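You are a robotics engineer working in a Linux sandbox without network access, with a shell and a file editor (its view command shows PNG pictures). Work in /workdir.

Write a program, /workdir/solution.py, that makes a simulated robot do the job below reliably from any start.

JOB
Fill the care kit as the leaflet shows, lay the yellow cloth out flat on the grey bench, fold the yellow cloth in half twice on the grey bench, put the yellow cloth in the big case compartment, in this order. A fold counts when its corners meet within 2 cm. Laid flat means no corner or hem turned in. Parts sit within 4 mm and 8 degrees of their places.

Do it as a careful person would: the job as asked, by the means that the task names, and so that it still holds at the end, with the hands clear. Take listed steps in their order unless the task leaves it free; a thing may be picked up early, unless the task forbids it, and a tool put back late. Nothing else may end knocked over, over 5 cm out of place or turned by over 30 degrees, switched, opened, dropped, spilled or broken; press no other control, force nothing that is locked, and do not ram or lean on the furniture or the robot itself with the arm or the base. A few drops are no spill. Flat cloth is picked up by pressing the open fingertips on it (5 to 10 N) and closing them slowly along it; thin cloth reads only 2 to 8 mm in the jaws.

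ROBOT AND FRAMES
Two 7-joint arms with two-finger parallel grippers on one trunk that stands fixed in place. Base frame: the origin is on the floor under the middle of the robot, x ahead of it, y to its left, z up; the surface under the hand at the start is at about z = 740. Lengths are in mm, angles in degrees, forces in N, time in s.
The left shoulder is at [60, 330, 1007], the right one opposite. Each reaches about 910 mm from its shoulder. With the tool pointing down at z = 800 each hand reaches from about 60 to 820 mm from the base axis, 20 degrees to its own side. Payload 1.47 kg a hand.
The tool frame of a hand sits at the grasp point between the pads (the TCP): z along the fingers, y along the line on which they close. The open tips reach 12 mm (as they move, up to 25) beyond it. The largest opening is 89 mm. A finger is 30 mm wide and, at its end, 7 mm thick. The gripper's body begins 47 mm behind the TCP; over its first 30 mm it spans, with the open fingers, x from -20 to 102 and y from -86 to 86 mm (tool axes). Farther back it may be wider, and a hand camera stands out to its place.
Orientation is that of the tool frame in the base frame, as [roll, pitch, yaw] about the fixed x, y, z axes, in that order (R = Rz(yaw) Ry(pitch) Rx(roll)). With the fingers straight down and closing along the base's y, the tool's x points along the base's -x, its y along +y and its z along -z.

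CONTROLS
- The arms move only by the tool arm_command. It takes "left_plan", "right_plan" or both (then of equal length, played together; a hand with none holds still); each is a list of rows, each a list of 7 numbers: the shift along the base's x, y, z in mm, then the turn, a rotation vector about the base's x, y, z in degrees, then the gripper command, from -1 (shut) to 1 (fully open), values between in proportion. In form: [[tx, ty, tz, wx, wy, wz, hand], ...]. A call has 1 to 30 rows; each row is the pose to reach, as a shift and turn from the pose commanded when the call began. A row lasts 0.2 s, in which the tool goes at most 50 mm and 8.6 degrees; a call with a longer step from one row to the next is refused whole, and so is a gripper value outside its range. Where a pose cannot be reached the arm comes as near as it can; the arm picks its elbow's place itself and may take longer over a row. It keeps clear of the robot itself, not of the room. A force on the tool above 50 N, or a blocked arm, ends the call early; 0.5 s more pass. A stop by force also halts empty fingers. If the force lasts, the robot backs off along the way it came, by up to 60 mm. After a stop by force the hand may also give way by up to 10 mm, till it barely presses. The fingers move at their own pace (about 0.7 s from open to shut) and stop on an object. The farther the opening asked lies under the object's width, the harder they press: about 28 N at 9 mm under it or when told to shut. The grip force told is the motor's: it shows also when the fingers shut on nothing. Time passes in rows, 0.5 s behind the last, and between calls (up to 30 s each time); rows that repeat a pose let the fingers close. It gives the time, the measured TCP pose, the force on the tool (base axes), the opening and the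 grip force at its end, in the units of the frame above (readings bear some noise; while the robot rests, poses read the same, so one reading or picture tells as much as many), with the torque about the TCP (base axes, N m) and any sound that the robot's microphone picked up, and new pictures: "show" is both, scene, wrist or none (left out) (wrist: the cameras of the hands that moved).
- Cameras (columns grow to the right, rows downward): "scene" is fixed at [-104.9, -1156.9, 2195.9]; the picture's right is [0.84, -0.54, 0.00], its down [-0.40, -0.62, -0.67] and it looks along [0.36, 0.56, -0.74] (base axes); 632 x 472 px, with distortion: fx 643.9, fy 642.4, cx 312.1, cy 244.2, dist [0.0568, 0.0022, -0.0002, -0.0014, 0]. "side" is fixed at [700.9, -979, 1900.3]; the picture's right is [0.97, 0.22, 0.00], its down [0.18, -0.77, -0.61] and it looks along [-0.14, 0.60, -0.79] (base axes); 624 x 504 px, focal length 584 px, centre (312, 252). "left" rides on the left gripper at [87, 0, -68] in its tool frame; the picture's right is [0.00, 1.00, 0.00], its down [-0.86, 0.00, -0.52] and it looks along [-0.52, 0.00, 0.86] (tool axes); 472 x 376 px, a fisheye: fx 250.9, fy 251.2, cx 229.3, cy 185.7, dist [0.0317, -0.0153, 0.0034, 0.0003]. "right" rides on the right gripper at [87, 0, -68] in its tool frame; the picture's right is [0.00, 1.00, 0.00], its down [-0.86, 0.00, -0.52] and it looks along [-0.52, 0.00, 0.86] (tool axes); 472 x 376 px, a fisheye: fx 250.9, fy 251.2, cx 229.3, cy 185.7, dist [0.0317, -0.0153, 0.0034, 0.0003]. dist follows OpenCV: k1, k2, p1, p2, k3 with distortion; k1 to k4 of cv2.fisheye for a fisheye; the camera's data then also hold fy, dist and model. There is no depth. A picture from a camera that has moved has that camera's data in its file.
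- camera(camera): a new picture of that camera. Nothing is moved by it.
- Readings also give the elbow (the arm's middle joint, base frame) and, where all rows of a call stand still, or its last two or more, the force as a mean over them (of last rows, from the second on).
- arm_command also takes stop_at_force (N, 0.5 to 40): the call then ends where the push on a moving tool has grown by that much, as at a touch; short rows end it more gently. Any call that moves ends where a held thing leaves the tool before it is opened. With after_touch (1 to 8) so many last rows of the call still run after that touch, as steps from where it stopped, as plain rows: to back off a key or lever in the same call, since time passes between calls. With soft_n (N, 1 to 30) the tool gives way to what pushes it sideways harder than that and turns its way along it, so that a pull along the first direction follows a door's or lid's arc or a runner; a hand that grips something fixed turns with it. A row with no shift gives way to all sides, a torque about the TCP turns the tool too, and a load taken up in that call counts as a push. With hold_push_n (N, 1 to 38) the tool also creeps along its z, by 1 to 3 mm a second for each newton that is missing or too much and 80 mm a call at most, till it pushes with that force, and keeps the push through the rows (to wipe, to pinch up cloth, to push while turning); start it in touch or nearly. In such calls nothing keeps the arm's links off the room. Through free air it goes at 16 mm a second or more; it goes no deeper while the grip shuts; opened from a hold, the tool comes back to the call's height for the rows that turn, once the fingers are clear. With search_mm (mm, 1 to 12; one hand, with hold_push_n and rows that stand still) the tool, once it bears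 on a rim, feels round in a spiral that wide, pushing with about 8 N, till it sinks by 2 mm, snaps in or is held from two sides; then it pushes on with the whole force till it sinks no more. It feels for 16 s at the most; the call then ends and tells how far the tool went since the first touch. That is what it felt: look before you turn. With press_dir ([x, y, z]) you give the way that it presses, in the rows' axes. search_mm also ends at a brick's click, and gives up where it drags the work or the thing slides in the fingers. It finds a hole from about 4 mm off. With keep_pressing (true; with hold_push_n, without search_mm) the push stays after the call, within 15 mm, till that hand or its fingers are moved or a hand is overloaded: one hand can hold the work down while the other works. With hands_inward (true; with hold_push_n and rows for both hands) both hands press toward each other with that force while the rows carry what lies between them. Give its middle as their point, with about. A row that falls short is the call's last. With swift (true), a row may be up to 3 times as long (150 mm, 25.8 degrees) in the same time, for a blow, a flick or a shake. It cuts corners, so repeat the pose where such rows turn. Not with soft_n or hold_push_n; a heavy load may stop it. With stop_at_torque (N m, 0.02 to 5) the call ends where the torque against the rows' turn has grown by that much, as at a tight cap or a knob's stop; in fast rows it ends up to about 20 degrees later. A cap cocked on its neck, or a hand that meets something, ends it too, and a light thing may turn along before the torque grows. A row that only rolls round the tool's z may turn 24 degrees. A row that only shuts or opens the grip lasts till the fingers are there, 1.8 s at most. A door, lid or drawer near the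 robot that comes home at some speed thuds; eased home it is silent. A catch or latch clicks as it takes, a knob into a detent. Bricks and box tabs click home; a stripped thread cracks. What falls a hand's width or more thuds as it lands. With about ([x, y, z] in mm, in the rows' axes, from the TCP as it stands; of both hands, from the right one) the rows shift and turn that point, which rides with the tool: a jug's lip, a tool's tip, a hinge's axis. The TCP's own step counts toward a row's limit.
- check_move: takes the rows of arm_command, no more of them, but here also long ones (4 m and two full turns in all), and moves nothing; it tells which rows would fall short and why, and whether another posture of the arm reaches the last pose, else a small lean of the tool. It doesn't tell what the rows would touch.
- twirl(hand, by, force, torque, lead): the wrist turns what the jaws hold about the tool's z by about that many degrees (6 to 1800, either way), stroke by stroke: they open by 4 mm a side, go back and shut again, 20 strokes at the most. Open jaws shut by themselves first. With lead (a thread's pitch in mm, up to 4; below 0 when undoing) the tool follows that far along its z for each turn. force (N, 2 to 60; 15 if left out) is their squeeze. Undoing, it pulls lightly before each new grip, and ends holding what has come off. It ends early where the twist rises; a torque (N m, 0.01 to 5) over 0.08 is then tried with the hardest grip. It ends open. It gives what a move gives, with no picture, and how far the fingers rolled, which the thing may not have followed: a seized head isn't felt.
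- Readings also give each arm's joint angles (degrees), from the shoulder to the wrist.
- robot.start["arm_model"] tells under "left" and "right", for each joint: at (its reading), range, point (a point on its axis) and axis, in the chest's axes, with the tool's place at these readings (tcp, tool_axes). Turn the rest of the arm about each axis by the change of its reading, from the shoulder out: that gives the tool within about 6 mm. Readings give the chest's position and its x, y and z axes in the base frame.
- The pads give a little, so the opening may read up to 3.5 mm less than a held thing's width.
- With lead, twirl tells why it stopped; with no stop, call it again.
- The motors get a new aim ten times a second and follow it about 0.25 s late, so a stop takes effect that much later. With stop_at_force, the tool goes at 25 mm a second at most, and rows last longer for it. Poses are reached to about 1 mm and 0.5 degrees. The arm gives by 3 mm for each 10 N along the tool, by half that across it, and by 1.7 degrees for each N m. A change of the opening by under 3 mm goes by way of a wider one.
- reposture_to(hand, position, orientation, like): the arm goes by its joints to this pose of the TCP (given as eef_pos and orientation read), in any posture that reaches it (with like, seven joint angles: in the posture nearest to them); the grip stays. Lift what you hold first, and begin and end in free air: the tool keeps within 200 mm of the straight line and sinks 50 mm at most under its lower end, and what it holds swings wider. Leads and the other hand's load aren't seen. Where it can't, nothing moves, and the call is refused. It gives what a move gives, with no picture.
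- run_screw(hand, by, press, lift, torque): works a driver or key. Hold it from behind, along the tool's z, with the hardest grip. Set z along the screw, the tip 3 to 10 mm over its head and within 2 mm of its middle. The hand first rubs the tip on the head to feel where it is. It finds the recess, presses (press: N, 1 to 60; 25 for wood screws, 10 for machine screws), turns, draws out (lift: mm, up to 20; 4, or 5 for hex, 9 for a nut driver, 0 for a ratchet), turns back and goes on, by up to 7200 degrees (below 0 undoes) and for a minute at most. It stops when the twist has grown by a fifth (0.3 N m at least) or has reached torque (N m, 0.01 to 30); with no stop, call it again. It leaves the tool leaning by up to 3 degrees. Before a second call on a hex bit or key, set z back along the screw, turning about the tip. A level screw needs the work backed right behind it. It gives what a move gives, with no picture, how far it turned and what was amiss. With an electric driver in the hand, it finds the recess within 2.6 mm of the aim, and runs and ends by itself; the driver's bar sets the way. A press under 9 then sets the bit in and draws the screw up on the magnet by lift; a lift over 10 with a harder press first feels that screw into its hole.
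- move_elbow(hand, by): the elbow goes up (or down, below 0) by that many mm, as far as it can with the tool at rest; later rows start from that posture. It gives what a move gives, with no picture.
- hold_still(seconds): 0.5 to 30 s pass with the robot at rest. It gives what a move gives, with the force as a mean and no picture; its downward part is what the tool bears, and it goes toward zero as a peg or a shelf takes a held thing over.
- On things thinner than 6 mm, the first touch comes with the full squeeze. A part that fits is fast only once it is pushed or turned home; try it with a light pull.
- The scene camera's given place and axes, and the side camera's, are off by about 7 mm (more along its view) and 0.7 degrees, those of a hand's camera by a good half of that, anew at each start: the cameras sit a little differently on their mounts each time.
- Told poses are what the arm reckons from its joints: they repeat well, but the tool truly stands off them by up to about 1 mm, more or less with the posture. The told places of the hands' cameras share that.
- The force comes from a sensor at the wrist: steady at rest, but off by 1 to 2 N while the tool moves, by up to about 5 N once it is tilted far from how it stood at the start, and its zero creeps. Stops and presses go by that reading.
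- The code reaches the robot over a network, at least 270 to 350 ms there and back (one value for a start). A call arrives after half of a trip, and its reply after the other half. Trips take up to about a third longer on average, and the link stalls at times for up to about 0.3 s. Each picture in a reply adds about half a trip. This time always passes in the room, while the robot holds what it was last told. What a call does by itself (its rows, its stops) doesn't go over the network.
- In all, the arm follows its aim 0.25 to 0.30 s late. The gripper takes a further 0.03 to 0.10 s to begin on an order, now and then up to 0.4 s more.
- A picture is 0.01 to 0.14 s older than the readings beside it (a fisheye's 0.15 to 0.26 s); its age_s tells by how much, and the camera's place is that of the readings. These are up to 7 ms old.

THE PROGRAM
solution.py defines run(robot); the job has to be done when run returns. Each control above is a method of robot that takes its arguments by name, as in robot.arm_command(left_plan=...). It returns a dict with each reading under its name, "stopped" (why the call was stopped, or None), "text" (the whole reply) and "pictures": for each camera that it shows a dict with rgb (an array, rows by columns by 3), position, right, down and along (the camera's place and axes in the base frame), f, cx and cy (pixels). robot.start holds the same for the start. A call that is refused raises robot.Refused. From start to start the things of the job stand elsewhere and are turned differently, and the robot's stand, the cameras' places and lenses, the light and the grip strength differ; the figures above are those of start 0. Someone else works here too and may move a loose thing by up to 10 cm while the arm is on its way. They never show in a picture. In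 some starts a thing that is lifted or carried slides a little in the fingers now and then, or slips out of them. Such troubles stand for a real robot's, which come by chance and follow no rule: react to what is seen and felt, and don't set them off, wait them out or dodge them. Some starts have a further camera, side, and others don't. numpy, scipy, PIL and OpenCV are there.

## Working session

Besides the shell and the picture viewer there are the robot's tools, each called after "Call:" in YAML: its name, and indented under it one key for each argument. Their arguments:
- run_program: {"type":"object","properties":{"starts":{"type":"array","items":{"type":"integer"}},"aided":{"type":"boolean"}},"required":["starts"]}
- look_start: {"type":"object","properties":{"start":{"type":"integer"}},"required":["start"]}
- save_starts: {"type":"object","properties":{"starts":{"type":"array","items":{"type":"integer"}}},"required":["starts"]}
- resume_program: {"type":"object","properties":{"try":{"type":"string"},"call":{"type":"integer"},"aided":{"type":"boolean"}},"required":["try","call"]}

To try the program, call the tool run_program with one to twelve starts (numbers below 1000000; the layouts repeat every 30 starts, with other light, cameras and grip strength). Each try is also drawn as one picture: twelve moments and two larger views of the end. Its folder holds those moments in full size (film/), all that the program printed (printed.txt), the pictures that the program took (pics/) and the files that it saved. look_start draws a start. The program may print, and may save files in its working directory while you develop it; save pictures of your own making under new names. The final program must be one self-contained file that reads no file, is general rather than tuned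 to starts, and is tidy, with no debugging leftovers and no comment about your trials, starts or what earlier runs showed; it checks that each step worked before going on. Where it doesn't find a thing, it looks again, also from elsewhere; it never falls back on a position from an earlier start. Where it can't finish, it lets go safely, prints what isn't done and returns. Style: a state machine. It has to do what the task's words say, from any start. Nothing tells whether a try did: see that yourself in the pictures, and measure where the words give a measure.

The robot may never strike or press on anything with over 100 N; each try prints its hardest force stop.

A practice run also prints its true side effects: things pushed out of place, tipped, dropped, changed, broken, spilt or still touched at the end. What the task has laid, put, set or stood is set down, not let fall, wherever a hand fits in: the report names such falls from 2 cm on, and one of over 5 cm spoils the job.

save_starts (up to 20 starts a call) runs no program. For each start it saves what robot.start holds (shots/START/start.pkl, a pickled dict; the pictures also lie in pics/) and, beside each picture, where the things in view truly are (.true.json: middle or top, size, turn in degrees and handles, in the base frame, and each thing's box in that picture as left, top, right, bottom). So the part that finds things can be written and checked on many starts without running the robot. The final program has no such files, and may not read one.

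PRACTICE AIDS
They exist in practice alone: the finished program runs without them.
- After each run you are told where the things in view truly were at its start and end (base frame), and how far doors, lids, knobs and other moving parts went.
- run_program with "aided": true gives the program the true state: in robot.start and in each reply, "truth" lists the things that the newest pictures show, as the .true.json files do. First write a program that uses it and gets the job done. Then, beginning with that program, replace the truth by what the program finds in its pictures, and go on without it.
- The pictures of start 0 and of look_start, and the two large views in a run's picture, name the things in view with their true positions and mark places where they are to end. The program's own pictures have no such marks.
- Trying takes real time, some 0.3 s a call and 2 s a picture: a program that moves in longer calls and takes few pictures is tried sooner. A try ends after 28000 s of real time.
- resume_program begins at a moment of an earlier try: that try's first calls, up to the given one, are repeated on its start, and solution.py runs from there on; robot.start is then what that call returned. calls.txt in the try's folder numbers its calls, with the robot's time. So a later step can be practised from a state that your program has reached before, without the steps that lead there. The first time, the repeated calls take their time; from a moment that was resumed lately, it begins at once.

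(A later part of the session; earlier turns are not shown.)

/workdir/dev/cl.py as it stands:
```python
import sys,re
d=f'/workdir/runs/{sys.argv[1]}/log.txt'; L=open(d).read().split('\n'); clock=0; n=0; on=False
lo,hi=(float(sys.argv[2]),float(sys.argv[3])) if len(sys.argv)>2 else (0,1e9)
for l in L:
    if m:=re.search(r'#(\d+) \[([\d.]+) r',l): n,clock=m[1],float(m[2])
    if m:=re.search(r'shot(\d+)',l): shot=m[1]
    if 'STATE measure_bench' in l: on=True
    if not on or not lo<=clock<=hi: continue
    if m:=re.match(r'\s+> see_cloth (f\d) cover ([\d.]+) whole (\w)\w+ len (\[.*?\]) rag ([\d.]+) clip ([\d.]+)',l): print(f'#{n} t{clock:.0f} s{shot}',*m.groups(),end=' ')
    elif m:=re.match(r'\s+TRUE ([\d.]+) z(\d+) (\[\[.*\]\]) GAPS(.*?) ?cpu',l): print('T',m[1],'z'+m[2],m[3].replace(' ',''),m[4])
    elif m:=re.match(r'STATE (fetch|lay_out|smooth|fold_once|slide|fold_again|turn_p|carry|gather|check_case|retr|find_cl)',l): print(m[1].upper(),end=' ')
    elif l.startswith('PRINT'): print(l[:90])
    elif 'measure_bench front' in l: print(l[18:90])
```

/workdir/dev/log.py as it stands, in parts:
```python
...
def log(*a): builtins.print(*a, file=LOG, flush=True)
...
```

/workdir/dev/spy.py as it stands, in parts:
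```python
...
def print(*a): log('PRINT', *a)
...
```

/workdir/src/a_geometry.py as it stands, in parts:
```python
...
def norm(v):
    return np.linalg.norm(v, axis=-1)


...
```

View /workdir/v/a.png

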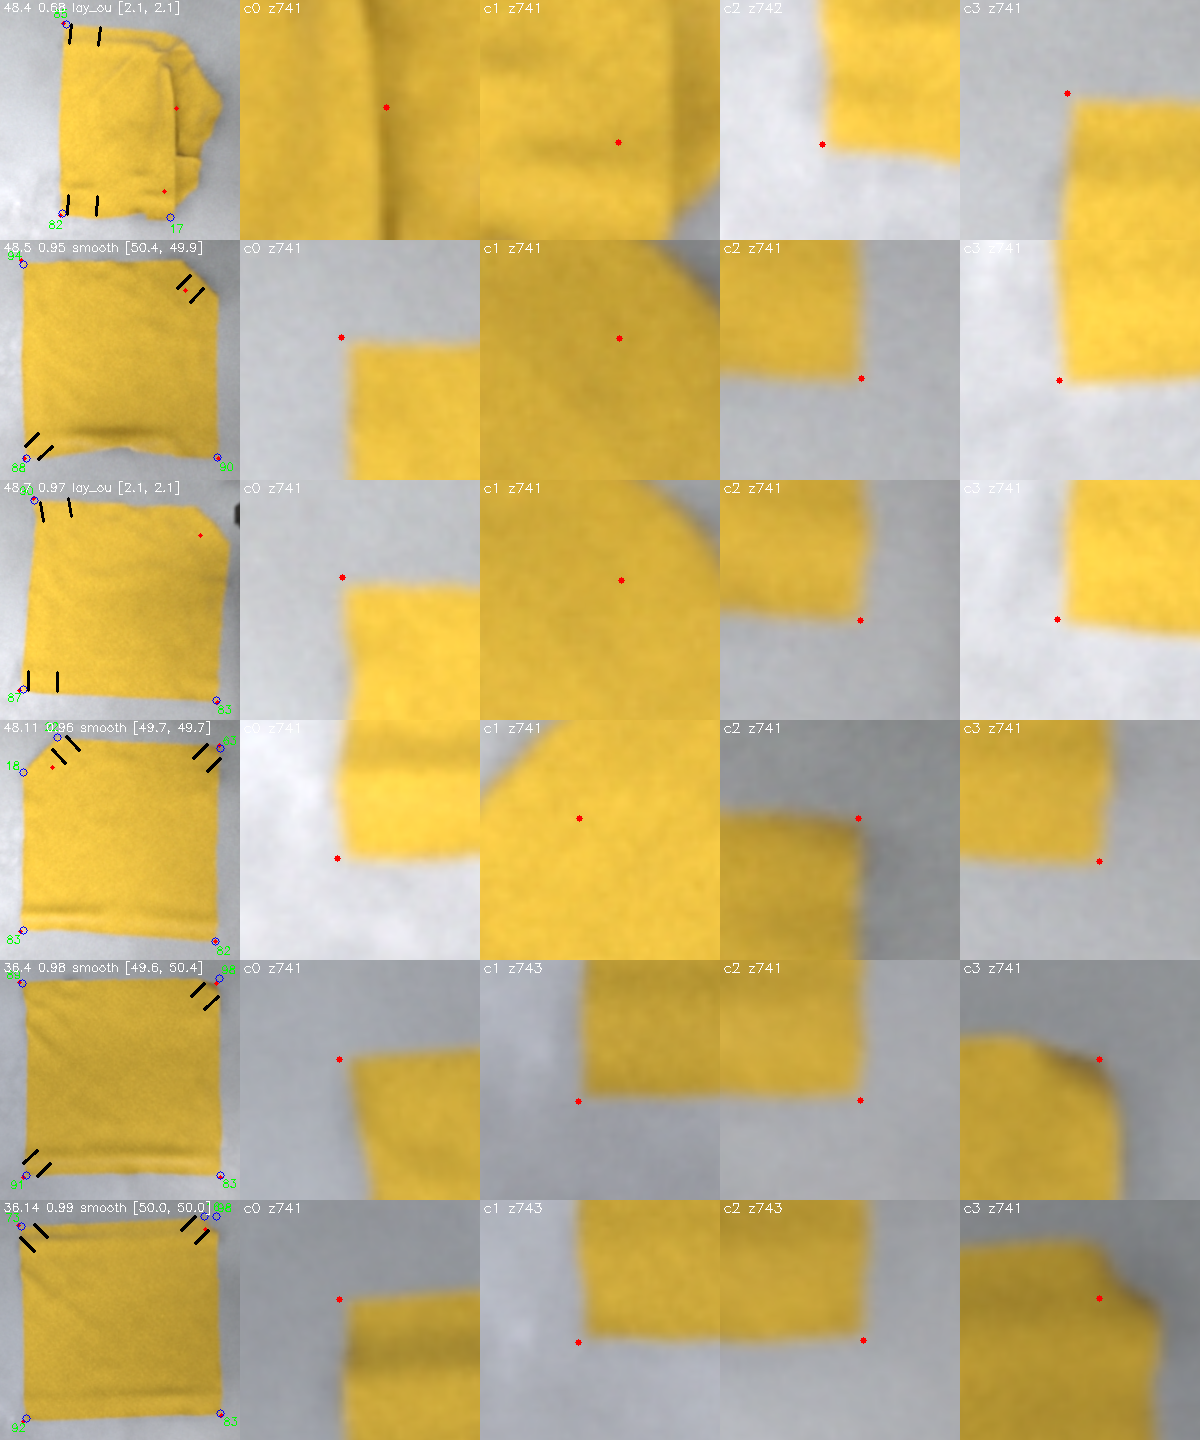

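```bash
cd /workdir; cat > dev/t16.py <<'E'
import re,glob,sys,numpy as np
for d in sorted(glob.glob(sys.argv[1])):
    L=open(d+'/log.txt').read().split('\n'); act=''; prev=None
    for i,l in enumerate(L):
        if m:=re.match(r'STATE (fold_once|fold_again|slide_strip|turn_packet|carry_packet|find_cloth|lay_out|smooth|fetch)',l): act=m[1]
        if m:=re.search(r'> (see_cloth|check_case) (f\d) cover ([\d.]+).*len (\[.*?\]) rag ([\d.]+) clip ([\d.]+) quad (\[\[.*?\]\])',l):
            t=re.search(r'(\[\[.*\]\])',L[i+1])
            if not t or act in ('find_cloth',''): continue
            c=np.array(eval(t[1]),float); q=np.array(eval(m[7]),float)
            j=np.argmin(np.linalg.norm(q[None]-c[:,None,:2],axis=2),1)
            line=f"{d[5:].replace('_start','/'):7}{act[:9]:10}"+' '.join(f"{k}:({c[k,0]-q[j[k],0]:3.0f},{c[k,1]-q[j[k],1]:3.0f},{c[k,2]-741:2.0f})" for k in range(4))+f" {m[4].replace(' ','')} r{m[5]} c{m[6]} max {max(np.linalg.norm(c[a]-c[b]) for a in range(4) for b in range(a) if j[a]==j[b]) if len(set(j))<4 else 0:.0f}"
            if m[2]=='f0': prev=line
            else:
                if prev: print(prev); prev=None
                print(line)
            act=''
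E
python3 dev/t16.py 'runs/04[6-8]_start*' | grep -v "046/8 \|047/0 \|047/2 \|047/9 \|047/8 \|047/25"
```

```text
046/21 smooth    0:( -1,  0, 0) 1:(  4,  0, 0) 2:(-14, -1, 4) 3:(  3, -1, 2) [307,315,313,298] r10.7 c5.3 max 0
046/21 fold_once 0:(  2,  0, 0) 1:( -1,  0, 0) 2:( -1,  3, 0) 3:(  2, -1, 1) [153,309,152,311] r3.9 c3.7 max 3
046/21 slide_str 0:(  0,  1, 0) 1:(  0,  9,-16) 2:(  0, 11,-17) 3:(  0,  1, 0) [152,304,153,297] r4.7 c4.2 max 2
046/21 fold_agai 0:( -2, 20, 0) 1:(  3,  6, 3) 2:( 12, -4, 0) 3:( -3, 20, 1) [148,150,157,159] r7.8 c8.9 max 28
046/21 turn_pack 0:(  1,-22,-1) 1:( -2, -9, 0) 2:(-10,  1,-8) 3:(  1,-22, 0) [157,164,152,148] r8.2 c10.2 max 27
046/21 carry_pac 0:( -2,-18,17) 1:(  0, -9,20) 2:( -6,  2,17) 3:(  2,-20,17) [158,162,156,155] r8.5 c7.3 max 23
046/25 lay_out   0:( -1, -2, 0) 1:(  4,  6, 0) 2:(  5, -3, 7) 3:(  4,  0, 1) [306,312,306,303] r5.4 c4.4 max 0
046/25 fold_once 0:(  0, -1, 0) 1:(  5, -3, 2) 2:(  2,  2, 0) 3:(  0,  7, 0) [314,155,307,153] r5.5 c4.6 max 8
046/25 slide_str 0:( -2, -1, 0) 1:(  3,  3,-10) 2:(  0,  8,-16) 3:( -2,  6, 0) [153,304,152,306] r6.4 c3.2 max 8
046/25 fold_agai 0:( -5, 13, 1) 1:( 19, -1, 3) 2:(  8,  0, 1) 3:( -5, 20, 0) [156,148,154,158] r8.7 c9.7 max 32
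046/25 turn_pack 0:(  2,-12,-2) 1:(-21,  3,-2) 2:( -9,  0,-3) 3:(  2,-19,-2) [158,158,151,155] r8.3 c9.3 max 32
046/25 carry_pac 0:(  4,-14,17) 1:( -7,  0,18) 2:(  0, -3,20) 3:(  5,-21,17) [157,160,161,158] r7.7 c8.9 max 24
047/1  lay_out   0:( -4, -1, 0) 1:( -3,  4, 0) 2:(  2,  3, 0) 3:( -3, -1, 0) [309,309,311,306] r4.6 c5.3 max 0
047/1  fold_once 0:( -1,  1, 0) 1:(  1,  4, 0) 2:(  1, -1, 0) 3:(  2, -2, 0) [314,154,307,155] r4.0 c5.1 max 5
047/1  slide_str 0:( -3,  2, 0) 1:(  0,  8,-11) 2:(  0,  4,-10) 3:(  0, -1, 0) [151,306,155,308] r3.8 c3.8 max 4
047/1  fold_agai 0:( -1,  1, 1) 1:(  3,  2, 3) 2:(  1, 10, 2) 3:(  2, -1, 0) [152,150,159,152] r4.5 c4.6 max 11
047/1  turn_pack 0:( -1, -1,-1) 1:( -3, -1, 2) 2:(  2,-11, 3) 3:( -3,  1,-6) [159,153,158,150] r7.7 c3.8 max 16
047/11 lay_out   0:( -3,  5, 0) 1:(  3, -1, 0) 2:(  0, -2, 0) 3:( -4,  0, 0) [309,308,310,307] r4.4 c5.2 max 0
047/11 fold_once 0:( -1,  5, 0) 1:(  0, -1, 0) 2:( -1, -2, 0) 3:( -1,  1, 1) [153,310,154,313] r3.8 c3.3 max 6
047/11 slide_str 0:( -2,  4,-15) 1:( -1,  0,-13) 2:( -3, -3, 0) 3:( -3,  1, 1) [151,299,154,308] r6.7 c5.4 max 5
047/11 fold_agai 0:(  0,  4, 1) 1:( -3, 20, 1) 2:(  7, -2, 0) 3:(  7,  2, 1) [154,161,152,155] r6.5 c7.3 max 24
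047/11 turn_pack 0:( -3,  0,-3) 1:(  0,-15, 2) 2:( -9,  3,-13) 3:(-10,  1,-7) [154,152,165,152] r7.9 c5.0 max 25
047/15 lay_out   0:( -2, -2, 0) 1:( -2,  3, 0) 2:(  1,  3, 0) 3:(  2,  1, 2) [311,314,311,307] r3.2 c2.9 max 0
047/15 fold_once 0:(  0,  0, 2) 1:(  0,  1, 1) 2:(  0,  5, 0) 3:( -1,  3, 0) [314,154,312,153] r3.1 c2.2 max 4
047/15 slide_str 0:( -2,  0, 2) 1:(  1,  6,-12) 2:(  0,  9,-17) 3:( -3,  3, 0) [305,153,299,154] r5.3 c2.4 max 6
047/15 fold_agai 0:( -3, -1, 1) 1:(  3,  4, 2) 2:( -1,  7, 2) 3:( -4,  2, 0) [150,153,158,153] r3.4 c2.4 max 8
047/15 turn_pack 0:(  0,  2,-4) 1:( -4, -3, 1) 2:(  0, -7, 1) 3:(  0, -3,-8) [157,156,154,148] r5.4 c2.7 max 10
047/15 carry_pac 0:( -3,  0,18) 1:( -3, -9,19) 2:(  0,-13,19) 3:( -2, -4,17) [160,160,155,155] r4.6 c4.7 max 13
047/21 lay_out   0:( -2, -2, 0) 1:(  3,  3, 5) 2:(  3,  6, 0) 3:( -4,  5, 1) [305,308,308,306] r3.5 c1.6 max 0
047/21 fold_once 0:(  1,  0, 1) 1:(  0,  6, 0) 2:(  2,  5, 0) 3:(  0,  3, 0) [314,152,308,154] r9.5 c10.8 max 6
047/21 slide_str 0:(  0,  0, 1) 1:( -1,  4, 0) 2:(  2,  3,-17) 3:(  0,  5,-11) [150,299,155,309] r9.3 c11.6 max 7
047/21 fold_agai 0:(  7,  0, 1) 1:(  7,  4, 0) 2:(  1, 11, 2) 3:( -1,  8, 0) [159,149,155,155] r8.4 c11.0 max 13
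047/21 turn_pack 0:( -7,  3,-10) 1:( -8, -1,-10) 2:( -2, -6, 0) 3:(  0, -4,-2) [155,154,157,146] r11.2 c7.6 max 14
047/21 turn_pack 0:( -8,  3,-22) 1:( -9,  0,-21) 2:( -2,  1,-5) 3:(  1,  1,-9) [155,145,157,146] r10.9 c7.8 max 18
047/3  lay_out   0:( -3,  2, 0) 1:( -1,  5, 3) 2:( 12,  8, 2) 3:(  0,  9, 0) [307,311,241,312] r9.2 c11.9 max 0
047/3  fold_once 0:( -3,  1, 0) 1:( -1,  2, 0) 2:(  0,  6, 0) 3:(  0,  6, 0) [316,154,312,154] r3.3 c3.7 max 6
047/3  slide_str 0:( -3,  1, 0) 1:( -2,  7,-18) 2:( -1, -3,-30) 3:(  0,  6, 0) [304,153,288,154] r5.7 c4.3 max 16
047/3  fold_agai 0:(  0, -1, 1) 1:(  1,  2, 4) 2:( -2, 13, 3) 3:(  4,  2, 0) [156,152,158,155] r4.8 c3.8 max 14
047/3  turn_pack 0:( -4,  0,-8) 1:( -4,  0, 1) 2:( -2,-12, 2) 3:( -8, -4,-10) [157,158,160,147] r8.1 c4.6 max 16
047/4  smooth    0:(  0,  0, 0) 1:( -5,-11, 0) 2:( -2,  3, 0) 3:( -3, -4, 2) [308,302,302,307] r9.3 c6.3 max 0
047/4  fold_once 0:(  4, -1, 4) 1:( 16,-15, 2) 2:(  3,  3, 0) 3:( -1,  1, 4) [315,155,304,152] r6.5 c6.7 max 22
047/4  slide_str 0:(  2, -2, 5) 1:( 13,-11,-2) 2:(  0,  4,-12) 3:( -2,  1, 4) [154,309,154,309] r6.1 c4.0 max 22
047/4  fold_agai 0:(  7, -2, 2) 1:( 12, 17, 4) 2:(  4, -1, 3) 3:(  3,  0, 2) [159,151,157,152] r7.8 c7.1 max 20
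047/4  turn_pack 0:( -9, -2,-11) 1:(-16,-16, 2) 2:( -7, -1,-8) 3:( -6, -2,-9) [157,152,156,146] r11.7 c8.0 max 20
047/7  smooth    0:(  0, -1, 0) 1:(  2, -1, 0) 2:( -3,  5, 0) 3:( -2,  0, 1) [303,309,313,308] r5.2 c5.9 max 0
047/7  fold_once 0:(  2,  2, 0) 1:(  4,  0, 0) 2:( -1,  0, 0) 3:(  2,  2, 0) [149,305,155,313] r6.9 c6.9 max 4
047/7  slide_str 0:(  0,  3, 0) 1:(  2,  1, 1) 2:(  0,  1,-8) 3:(  2,  3,-10) [147,305,154,311] r6.1 c6.0 max 3
047/7  fold_agai 0:(  7,  1, 0) 1:(  9, -1, 0) 2:( -1, 13, 1) 3:( -1, 15, 2) [159,153,157,154] r10.2 c10.5 max 19
048/32 smooth    0:( -3, -3, 0) 1:(  1,  1, 0) 2:(  2,  4, 0) 3:(  7,  2, 1) [306,312,307,308] r4.5 c5.0 max 0
048/32 fold_once 0:( -2, -3, 1) 1:(  3, -5, 0) 2:( 31,  3, 6) 3:( -1,  4, 0) [310,155,310,155] r7.5 c9.4 max 30
048/32 slide_str 0:( -3, -3, 1) 1:(  0, -3,-13) 2:( 29,  5,-15) 3:( -3,  2, 0) [152,291,154,300] r8.1 c8.0 max 30
048/32 fold_agai 0:( -1, -4, 1) 1:(  6, -2, 2) 2:(  0,  3, 3) 3:( -1,  2, 0) [153,152,157,153] r3.2 c3.1 max 8
048/32 turn_pack 0:( -1,  2,-14) 1:( -4,  0,-8) 2:(  2, -5,-5) 3:( -2, -4,-14) [155,149,158,149] r10.5 c8.7 max 12
048/33 smooth    0:( -5,  0, 2) 1:(  0,  1,15) 2:(  2,  3, 0) 3:( -1,  2, 0) [306,305,314,309] r4.3 c5.5 max 0
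048/33 fold_once 0:( -2,  4, 6) 1:(  5, -2,22) 2:( -2,  2, 0) 3:(  3, -2, 0) [312,154,309,153] r4.0 c4.1 max 23
048/33 slide_str 0:( -4,  5, 6) 1:(  0,  6,-7) 2:( -1, -1,-17) 3:(  0, -2, 0) [152,287,155,309] r6.7 c2.9 max 12
048/33 fold_agai 0:(  7,  1, 3) 1:( 29,  6, 2) 2:(  1, 12,20) 3:( 11, -5, 0) [162,151,158,150] r7.9 c8.9 max 34
048/33 turn_pack 0:( -8, -8, 0) 1:(-29, -7, 0) 2:( -6,-19,18) 3:(-11, -2,-7) [156,162,160,128] r14.4 c13.8 max 32
048/33 turn_pack 0:( -7, -7,-14) 1:(-21, -9,-12) 2:( -1,-11,12) 3:(-11, -6,-22) [156,154,160,138] r9.4 c11.2 max 36
048/33 carry_pac 0:( -7, -4,17) 1:( -8, -3,18) 2:( -1,-17,26) 3:(-14, -1,16) [159,161,152,155] r10.7 c12.6 max 23
048/35 smooth    0:( -5,  5, 0) 1:( -1,  1, 0) 2:( -2, -5, 0) 3:( -1,  1, 0) [312,310,304,309] r5.1 c5.7 max 0
048/35 fold_once 0:( -2,  4, 1) 1:( -2, -1, 0) 2:( -1, -5, 0) 3:( -1,  1, 1) [153,311,152,311] r3.8 c2.8 max 6
048/35 slide_str 0:( -2, 10,-22) 1:( -2,  7,-19) 2:( -2, -5, 0) 3:( -2,  1, 1) [152,292,152,294] r6.0 c3.4 max 6
048/35 fold_agai 0:( -3, -2, 0) 1:( -2, 67,11) 2:(-14, 59, 0) 3:(-14, 65, 1) [147,165,160,184] r16.1 c18.2 max 70
048/35 smooth    0:(  0,  2, 0) 1:( -1, -2, 0) 2:( -1,  2, 1) 3:( -4,  3, 0) [307,312,311,306] r4.2 c5.4 max 0
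048/35 fold_once 0:(  1,  0, 0) 1:(  0, -3, 0) 2:(  2, -1, 6) 3:(  2,  0, 6) [311,154,310,154] r4.6 c5.0 max 3
048/35 slide_str 0:(  0,  1, 0) 1:( -1, -2, 0) 2:(  1, 16,-22) 3:(  2, 15,-24) [153,292,154,286] r5.7 c3.2 max 3
048/35 fold_agai 0:(  0,  0, 0) 1:( -2, -3, 1) 2:(  3, -1, 2) 3:(  3,  4, 3) [151,153,156,152] r3.9 c2.3 max 9
048/35 turn_pack 0:( -3, -3,-19) 1:( -1, -1,-21) 2:( -5, -1,-18) 3:( -7, -3,-11) [155,144,153,144] r9.8 c5.9 max 12
048/38 smooth    0:( -7, -1, 0) 1:(  1,  2, 0) 2:(  2,  5, 0) 3:(  4,  4, 0) [307,313,308,309] r5.0 c5.6 max 0
048/38 fold_once 0:( -4, -1, 0) 1:(  2,  0, 1) 2:(  1,  5, 0) 3:( -2,  3, 0) [311,154,312,155] r4.3 c2.8 max 5
048/38 slide_str 0:( -5, -1, 0) 1:(  2, 13,-20) 2:(  1, 12,-28) 3:( -3,  3, 0) [289,152,285,154] r5.9 c1.0 max 8
048/38 fold_agai 0:( -4, 63, 0) 1:(  3,  0, 2) 2:( -2, 68,11) 3:( -2, 66, 0) [148,180,158,184] r11.7 c9.7 max 69
048/38 lay_out   0:(  0,  2, 0) 1:(  0,  0, 2) 2:(  1,  2, 8) 3:( -3,  3, 0) [307,311,311,305] r3.9 c4.3 max 0
048/38 fold_once 0:(  1,  4, 0) 1:( -1,  1, 1) 2:(  2,  3, 9) 3:(  0,  0, 0) [312,153,308,154] r3.8 c3.2 max 9
048/38 slide_str 0:(  0,  6,-25) 1:( -2,  1, 1) 2:(  1,  3, 9) 3:(  1,  5,-20) [152,295,154,297] r7.4 c5.9 max 9
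048/38 fold_agai 0:( -3,  2, 3) 1:( -2, 62, 0) 2:( -1, 64, 1) 3:(  4, -1, 3) [148,181,157,184] r3.1 c3.3 max 65
048/40 smooth    0:( -3,  2,14) 1:(  0,  3, 0) 2:( -1,  3, 1) 3:(  0, -1, 6) [310,308,310,307] r5.6 c5.7 max 0
048/40 fold_once 0:( 10,  4, 0) 1:(  5,  7, 3) 2:(  1,  2, 4) 3:(  0, -3, 0) [315,155,306,153] r8.4 c10.5 max 7
048/40 slide_str 0:(  9,  2, 0) 1:(  5,  5, 2) 2:(  1, 11,-17) 3:(  0,  4,-20) [298,154,298,152] r8.2 c8.9 max 8
048/40 fold_agai 0:( 10,  0, 0) 1:(  6,  3, 0) 2:(  3,  0, 0) 3:(  2,  9,13) [154,155,157,157] r7.2 c8.0 max 18
048/40 turn_pack 0:( -8,-15,-22) 1:( -6, -7,-16) 2:( -1, -4,-15) 3:( -4, -4, 1) [155,153,156,143] r12.3 c8.5 max 26
048/40 turn_pack 0:( -9,-24,-30) 1:( -6,-14,-27) 2:(  0,-10,-27) 3:( -3,  0,-5) [155,147,155,143] r11.1 c8.1 max 35
048/40 carry_pac 0:(-32, 46,224) 1:(-41, 45,247) 2:(-29, 49,258) 3:(-10, 34,261) [155,147,155,143] r11.1 c8.1 max 45
048/43 smooth    0:(  1,  2, 0) 1:( -1,  0, 0) 2:( -3, -2, 0) 3:( -6,  2, 0) [306,309,309,306] r4.8 c5.3 max 0
048/43 fold_once 0:(  1,  2, 4) 1:(  2,  6, 0) 2:(  1, -3, 0) 3:(  0, -4, 2) [316,154,306,153] r4.4 c5.0 max 9
048/43 slide_str 0:(  1,  2,-25) 1:(  0,  4, 0) 2:( -2, -4, 0) 3:(  0,  3,-16) [152,299,153,302] r7.3 c5.9 max 9
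048/43 fold_agai 0:( -1, -3, 7) 1:(  4,  6, 0) 2:(  2, -2, 0) 3:( 12, -4, 8) [154,155,158,151] r12.5 c14.9 max 15
048/43 turn_pack 0:( -2,  2, 7) 1:( -7, -8,-7) 2:( -5, -2,-10) 3:(-15,  4, 4) [156,154,159,156] r13.8 c14.0 max 18
048/43 carry_pac 0:(  0, -2,23) 1:(-11, -6,17) 2:( -9,  3,17) 3:( -2,  0,22) [160,157,160,159] r6.7 c3.7 max 13
048/44 smooth    0:(  1,  3, 0) 1:( -2,  0, 1) 2:( -3,  0, 4) 3:(  1,  2, 7) [306,312,312,306] r4.7 c6.2 max 0
048/44 fold_once 0:(  2,  3, 0) 1:(  2,  0, 1) 2:( -1, -1, 7) 3:(  1,  0, 4) [154,310,156,311] r3.2 c3.8 max 7
048/44 slide_str 0:(  1, -7,-26) 1:(  2,  0, 1) 2:( -2, -1, 7) 3:(  1,  4,-8) [152,301,156,307] r6.7 c3.4 max 21
048/44 fold_agai 0:(  2,  8, 8) 1:(  3,  1, 0) 2:( -1,  1, 4) 3:(  3, -3, 4) [153,152,156,152] r2.9 c2.8 max 12
048/44 turn_pack 0:( -3,  1, 7) 1:( -6,  2,-16) 2:( -2,  5,-12) 3:( -5,  6,-13) [156,147,155,146] r4.6 c2.1 max 23
048/44 carry_pac 0:(  1, -7,21) 1:( -3, -1,17) 2:( -1,  0,18) 3:( -2,  1,19) [155,159,156,155] r4.9 c3.5 max 9
048/47 smooth    0:( -3, -1, 6) 1:(  1,  1, 4) 2:(  1,  5, 0) 3:(  0,  2, 1) [310,310,310,310] r4.0 c4.9 max 0
048/47 fold_once 0:( -1,  1, 8) 1:(  1,  1, 7) 2:( -1,  4, 0) 3:(  2,  3, 0) [154,311,155,313] r3.3 c3.0 max 9
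048/47 slide_str 0:( -2,  0, 7) 1:(  1, 14,-20) 2:(  0, 12,-26) 3:(  1,  1, 0) [152,285,154,291] r5.4 c1.5 max 8
048/47 fold_agai 0:( -5, 61, 0) 1:(  9, -1, 0) 2:( -3, 11, 0) 3:( -2, 63, 0) [151,172,157,186] r10.6 c10.1 max 65
```

```bash
cd /workdir; cat > dev/t17.py <<'E'
import re,glob,sys,numpy as np
rows=[]
for d in sorted(glob.glob('runs/04[5-8]_start*')):
    L=open(d+'/log.txt').read().split('\n')
    for i,l in enumerate(L):
        if m:=re.search(r'> see_cloth f0 cover ([\d.]+).*clip ([\d.]+) quad (\[\[.*?\]\]) tips (.*)',l):
            t=re.search(r'(\[\[.*\]\])',L[i+1])
            if not t or float(m[1])<0.92: continue
            c=np.array(eval(t[1]),float); T=np.array([[float(x) for x in g] for g in re.findall(r'\((-?\d+),(-?\d+),(\d+)\):([\d.]+)',m[4])])
            for k in range(4):
                dd=np.linalg.norm(T[:,:2]-c[k,:2],axis=1); ok=[j for j in np.argsort(dd) if dd[j]<14 and not (T[j,3]==0.98 and T[j,2]==742)]
                rows.append((c[k,2]-741, T[ok[0],2]-741 if ok else -1, d[5:], k))
for lo,hi in ((-2,0),(1,3),(4,6),(7,9),(10,13),(14,40)):
    v=[r[1] for r in rows if lo<=r[0]<=hi]; print(lo,hi,len(v),'none',v.count(-1),sorted(int(x) for x in v if x>=0)[-45:])
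E
python3 dev/t17.py; python3 dev/cl.py 047_start4 | cut -c1-170 | head -12; grep -n "measure_bench front" runs/047_start4/log.txt; ls dev; grep -n "turn_packet" -B3 runs/048_start{33,40}/log.txt runs/047_start21/log.txt | grep see_cloth | cut -c1-200
```

```text
-2 0 414 none 58 [1, 1, 1, 1, 1, 1, 1, 1, 1, 1, 1, 1, 1, 1, 1, 1, 2, 2, 2, 2, 2, 2, 2, 2, 2, 3, 3, 3, 3, 3, 3, 3, 3, 4, 4, 4, 4, 4, 6, 6, 6, 7, 9, 9, 9]
1 3 104 none 2 [1, 1, 1, 1, 1, 1, 1, 1, 1, 1, 1, 1, 1, 1, 1, 1, 1, 1, 1, 1, 1, 1, 1, 1, 1, 1, 2, 2, 2, 2, 3, 3, 3, 3, 3, 3, 3, 4, 4, 5, 6, 6, 7, 7, 14]
4 6 29 none 0 [1, 1, 1, 1, 1, 1, 1, 1, 1, 1, 1, 1, 1, 1, 1, 1, 1, 1, 1, 1, 2, 2, 2, 2, 3, 3, 4, 5, 6]
7 9 16 none 0 [1, 1, 1, 1, 1, 2, 2, 2, 2, 4, 4, 5, 10, 10, 12, 15]
10 13 9 none 0 [3, 5, 7, 8, 9, 9, 10, 11, 11]
14 40 8 none 0 [1, 6, 7, 7, 7, 10, 17, 28]
 front 189.0 brink 495.1 zone [435.  70.] case [ 343.6 -349.9  782. ] mo
FIND_CL #33 t78 s17 f0 0.21 T [318, 111, 234, 166] 70.4 114.1 T 0.22 z796 [[388,267,741],[478,241,745],[630,296,741],[515,183,741]]  
LAY_OUT #59 t141 s25 f0 0.60 T [385, 303, 312, 65] 22.9 14.1 T 0.63 z762 [[253,-121,741],[487,57,741],[326,307,742],[369,115,741]]  
LAY_OUT #80 t190 s31 f0 0.91 T [279, 300, 303, 309] 11.3 14.5 T 0.92 z764 [[580,-85,744],[593,205,741],[305,250,742],[295,-61,741]]  
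LAY_OUT #102 t238 s37 f0 0.95 T [312, 297, 304, 308] 10.6 13.5 T 0.96 z755 [[589,-81,749],[571,209,740],[275,228,741],[282,-84,741]]  
LAY_OUT #123 t282 s43 f0 0.98 T [308, 309, 307, 310] 10.6 13.5 T 0.99 z755 [[574,-93,749],[570,202,740],[273,232,741],[260,-81,742]]  
LAY_OUT #144 t331 s49 f0 0.88 T [248, 313, 313, 311] 11.6 14.6 T 0.9 z767 [[520,-127,748],[559,167,740],[265,228,741],[259,-81,741]]  
SMOOTH #154 t354 s51 f0 0.94 T [293, 309, 309, 300] 10.8 15.1 T 0.95 z752 [[543,-107,742],[575,187,741],[279,226,741],[245,-83,741]]  
SMOOTH #164 t380 s53 f0 0.96 T [308, 302, 302, 307] 9.3 6.3 T 0.97 z749 [[574,-100,741],[575,191,741],[278,229,741],[264,-85,743]]  
FOLD_ONCE #180 t416 s56 f1 0.48 T [315, 155, 304, 152] 6.5 6.7 T 0.49 z752 [[289,-86,745],[297,214,743],[284,232,741],[284,-84,745]]  03:5 12:22
SLIDE #190 t436 s59 f1 0.48 T [154, 309, 154, 309] 6.1 4.0 T 0.51 z752 [[270,210,746],[290,510,739],[277,525,729],[266,213,745]]  03:5 12:22
SLIDE FOLD_AGAIN #202 t470 s61 f2 0.24 T [159, 151, 157, 152] 7.8 7.1 T 0.27 z766 [[270,212,743],[275,231,745],[267,213,744],[266,214,743]]  03:4 12:19 01:19 23:1 02:3 13
39:   > measure_bench front 189.0 brink 495.1 zone [435.  70.] case [ 343.6 -349.9  782. ] mount [1.041, -3.538, 1.06, -0.412, -0.017, -0.017] cpu0.2
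base.py
c.py
camu.py
cl.py
clothonly.py
e1.py
e10.py
e11.py
e12.py
e13.py
e14.py
e15.py
e16.py
e17.py
e18.py
e19.py
e2.py
e20.py
e21.py
e22.py
e23.py
e24.py
e25.py
e3.py
e4.py
e5.py
e6.py
e7.py
e8.py
e9.py
env.py
f.sh
found.pkl
kitbuild.bak
kitonly.py
lay.py
log.py
mock.py
mock2.py
mock3.py
mont.py
prof.py
shots.py
show.py
spy.py
steps.py
story.py
sub.py
sum.py
sv.py
t1.py
t10.py
t11.py
t12.py
t13.py
t14.py
t15.py
t16.py
t17.py
t2.py
t3.py
t4.py
t5.py
t6.py
t7.py
t8.py
t9.py
trail.py
truth.py
vary.py
whole.py
why.py
runs/048_start33/log.txt-477-   > see_cloth f2 cover 0.24 whole True len [162, 151, 158, 150] rag 7.9 clip 8.9 quad [[259, 318], [420, 306], [425, 458], [267, 468]] tips (420,315,747):0.88 (426,456,74
runs/048_start33/log.txt-493-   > see_cloth f2 cover 0.22 whole True len [156, 162, 160, 128] rag 14.4 clip 13.8 quad [[264, 506], [414, 463], [459, 618], [299, 628]] tips (265,508,752):0.62 (414,465,
runs/048_start33/log.txt-508-   > see_cloth f2 cover 0.23 whole True len [156, 154, 160, 138] rag 9.4 clip 11.2 quad [[273, 477], [428, 476], [432, 630], [272, 615]] tips (274,481,755):0.64 (428,478,7
runs/048_start40/log.txt-519-   > see_cloth f2 cover 0.25 whole True len [154, 155, 157, 157] rag 7.2 clip 8.0 quad [[308, 321], [462, 314], [467, 469], [311, 478]] tips (313,475,747):0.87 (467,468,75
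runs/048_start40/log.txt-535-   > see_cloth f2 cover 0.23 whole True len [155, 153, 156, 143] rag 12.3 clip 8.5 quad [[303, 484], [457, 471], [471, 624], [315, 626]] tips (303,486,747):0.85 (458,473,7
runs/048_start40/log.txt-550-   > see_cloth f2 cover 0.23 whole True len [155, 147, 155, 143] rag 11.1 clip 8.1 quad [[307, 478], [462, 477], [465, 624], [310, 621]] tips (307,481,750):0.80 (463,478,7
runs/047_start21/log.txt-284-   > see_cloth f2 cover 0.24 whole True len [159, 149, 155, 155] rag 8.4 clip 11.0 quad [[267, 257], [425, 264], [423, 413], [268, 413]] tips (423,411,749):0.72 (268,413,7
runs/047_start21/log.txt-300-   > see_cloth f2 cover 0.24 whole True len [155, 154, 157, 146] rag 11.2 clip 7.6 quad [[266, 428], [420, 416], [439, 568], [282, 574]] tips (266,429,747):0.87 (421,414,7
runs/047_start21/log.txt-315-   > see_cloth f2 cover 0.23 whole True len [155, 145, 157, 146] rag 10.9 clip 7.8 quad [[271, 426], [426, 425], [433, 570], [275, 571]] tips (271,426,747):0.89 (427,424,7
```

```bash
cd /workdir; grep -v "^  #\|^     fit" runs/048_start53/log.txt | cut -c1-330 | head -70
```

```text
STATE get_ready
STATE find_case
   > find_case [ 392.9 -250.6  782. ] 0.24 [-1.49  5.65 -1.89 -0.12  0.34 -0.37] TRUE [393.0, -250.0, 767.0] t0 cpu0.4
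STATE find_parts
   > find_parts ['wax tin [ 593.1 -128.2  765. ] t0 TRUE [593.0, -128.0, 765.0] t0', 'round sponge [ 639.6 -398.6  767. ] t0 TRUE [639.0, -399.0, 767.0] t0', 'oil bottle [ 633.7 -471.3  778. ] t0 TRUE [633.0, -472.0, 778.0] t0', 'saddle brush [ 695.3 -292.8  754.6] t90 TRUE [695.0, -293.0, 755.0] t83', 'grease tub [ 584.4 -291.9
STATE choose_move
   > choose_move wax tin seat_part grip [ 0.  0. 23.] pitch 0 open 67 from [ 593.1 -128.2  765. ] t0 [-125.   -0.   -0.] to [ 332. -377.  783.] [167.  -0.   0.] cpu0.1
STATE take_part
STATE seat_part
   > see_load [ 1.8 -0.1 22. ] planned [ 0.   0.  23.4] [ 333.4 -377.3  819.9] t0 TRUE [331.0, -377.0, 819.0] t0 cpu0.2
   > sits_right wax tin True [ 331.8 -377.3  783. ] t0 TRUE [331.0, -377.0, 783.0] t0 cpu0.0
STATE choose_move
   > choose_move round sponge seat_part grip [ 0.  0. 23.] pitch 0 open 55 from [ 639.6 -398.6  767. ] t0 [69. -0.  0.] to [ 401. -380.  785.] [141.  -0.   0.] cpu0.1
STATE take_part
STATE seat_part
PRINT seat_part: stopped in row 10 (right hand): the held thing left the tool; the commanded pose is now the measured one
STATE recover
STATE recover_kit
STATE find_case
   > find_case [ 393.3 -250.6  782. ] 0.10 [-1.01  5.72 -1.82 -0.11  0.23 -0.25] TRUE [393.0, -250.0, 767.0] t0 cpu0.4
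STATE find_parts
   > find_parts ['round sponge [ 555.1 -390.   767. ] t0 TRUE [555.0, -390.0, 767.0] t0', 'oil bottle [ 633.1 -471.3  778. ] t0 TRUE [633.0, -472.0, 778.0] t0', 'saddle brush [ 695.1 -292.9  754.6] t90 TRUE [695.0, -293.0, 755.0] t83', 'grease tub [ 584.2 -291.7  770. ] t0 TRUE [584.0, -292.0, 770.0] t0', 'paint bottle [ 546.  -
STATE choose_move
   > choose_move round sponge seat_part grip [ 0.  0. 23.] pitch 0 open 55 from [ 555.1 -390.   767. ] t0 [70.  0.  0.] to [ 402. -380.  785.] [141.  -0.   0.] cpu0.1
STATE take_part
STATE seat_part
   > see_load [ 2.   0.1 22.9] planned [ 0.   0.  23.1] [ 402.4 -380.6  820.2] t0 TRUE [401.0, -380.0, 820.0] t0 cpu0.1
   > sits_right round sponge True [ 401.6 -380.5  784.9] t0 TRUE [401.0, -380.0, 785.0] t0 cpu0.0
STATE choose_move
   > choose_move oil bottle seat_part grip [0. 0. 6.] pitch 0 open 43 from [ 633.1 -471.3  778. ] t0 [71.  0. -0.] to [ 461. -380.  808.] [154.  -0.   0.] cpu0.2
STATE take_part
STATE seat_part
   > see_load [0.8 0.2 6.6] planned [0.  0.  6.1] [ 461.5 -381.   843.2] t1 TRUE [461.0, -380.0, 844.0] t0 cpu0.2
   > sits_right oil bottle True [ 461.7 -380.5  807.9] t0 TRUE [462.0, -380.0, 808.0] t0 cpu0.0
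STATE choose_move
   > choose_move saddle brush hand_over grip [28. 21.  0.] pitch 90 open 47 from [ 695.1 -292.9  754.6] t90 [107.  -0.  -0.] to [430.   0. 930.] [180.   0.  45.] cpu0.1
STATE take_part
STATE hand_over
   > see_load [28.8  0.1 21.8] planned [28.  0. 21.] [4.294e+02 5.000e-01 9.299e+02] t45 TRUE [430.0, 0.0, 931.0] t45 cpu0.2
PRINT hand_over: stopped in row 12 (left hand): the held thing left the tool; the commanded pose is now the measured one
STATE recover
STATE recover_kit
STATE find_case
   > find_case [ 393.5 -250.5  782. ] -0.04 [-1.1   5.72 -1.86 -0.11  0.23 -0.14] TRUE [393.0, -250.0, 767.0] t0 cpu0.4
STATE find_parts
   > find_parts ['saddle brush [480.6 -52.6 759.2] t119 TRUE [479.0, -52.0, 760.0] t120', 'grease tub [ 584.3 -291.5  770. ] t0 TRUE [584.0, -292.0, 770.0] t0', 'paint bottle [ 546.  -465.1  751.4] t90 TRUE [546.0, -466.0, 752.0] t90'] cpu1.6
STATE choose_move
PRINT choose_move: no grip fits the saddle brush
STATE recover
STATE recover_kit
STATE find_case
   > find_case [ 393.4 -250.6  782. ] 0.07 [-1.29  5.49 -1.68 -0.16  0.28 -0.25] TRUE [393.0, -250.0, 767.0] t0 cpu0.4
STATE find_parts
   > find_parts ['saddle brush [480.8 -53.  759.7] t120 TRUE [479.0, -52.0, 760.0] t120', 'grease tub [ 584.4 -291.8  770. ] t0 TRUE [584.0, -292.0, 770.0] t0', 'paint bottle [ 546.2 -465.   751.4] t90 TRUE [546.0, -466.0, 752.0] t90'] cpu1.5
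STATE choose_move
PRINT choose_move: no grip fits the saddle brush
STATE recover
STATE recover_kit
STATE find_case
   > find_case [ 393.1 -250.7  782. ] 0.22 [-1.32  5.42 -1.93 -0.17  0.29 -0.4 ] TRUE [393.0, -250.0, 767.0] t0 cpu0.4
STATE find_parts
   > find_parts ['saddle brush [480.1 -53.  759.1] t120 TRUE [479.0, -52.0, 760.0] t120', 'grease tub [ 584.5 -291.7  770. ] t0 TRUE [584.0, -292.0, 770.0] t0', 'paint bottle [ 546.5 -465.1  751.5] t90 TRUE [546.0, -466.0, 752.0] t90'] cpu1.7
STATE choose_move
PRINT choose_move: no grip fits the saddle brush
STATE recover
STATE recover_kit
STATE find_case
   > find_case [ 393.4 -250.6  782. ] 0.05 [-1.25  5.34 -2.02 -0.18  0.25 -0.23] TRUE [393.0, -250.0, 767.0] t0 cpu0.4
STATE find_parts
   > find_parts ['saddle brush [480.7 -52.9 759.3] t119 TRUE [479.0, -52.0, 760.0] t120', 'grease tub [ 584.3 -291.9  770. ] t0 TRUE [584.0, -292.0, 770.0] t0', 'paint bottle [ 546.1 -465.3  751.4] t90 TRUE [546.0, -466.0, 752.0] t90'] cpu1.7
```

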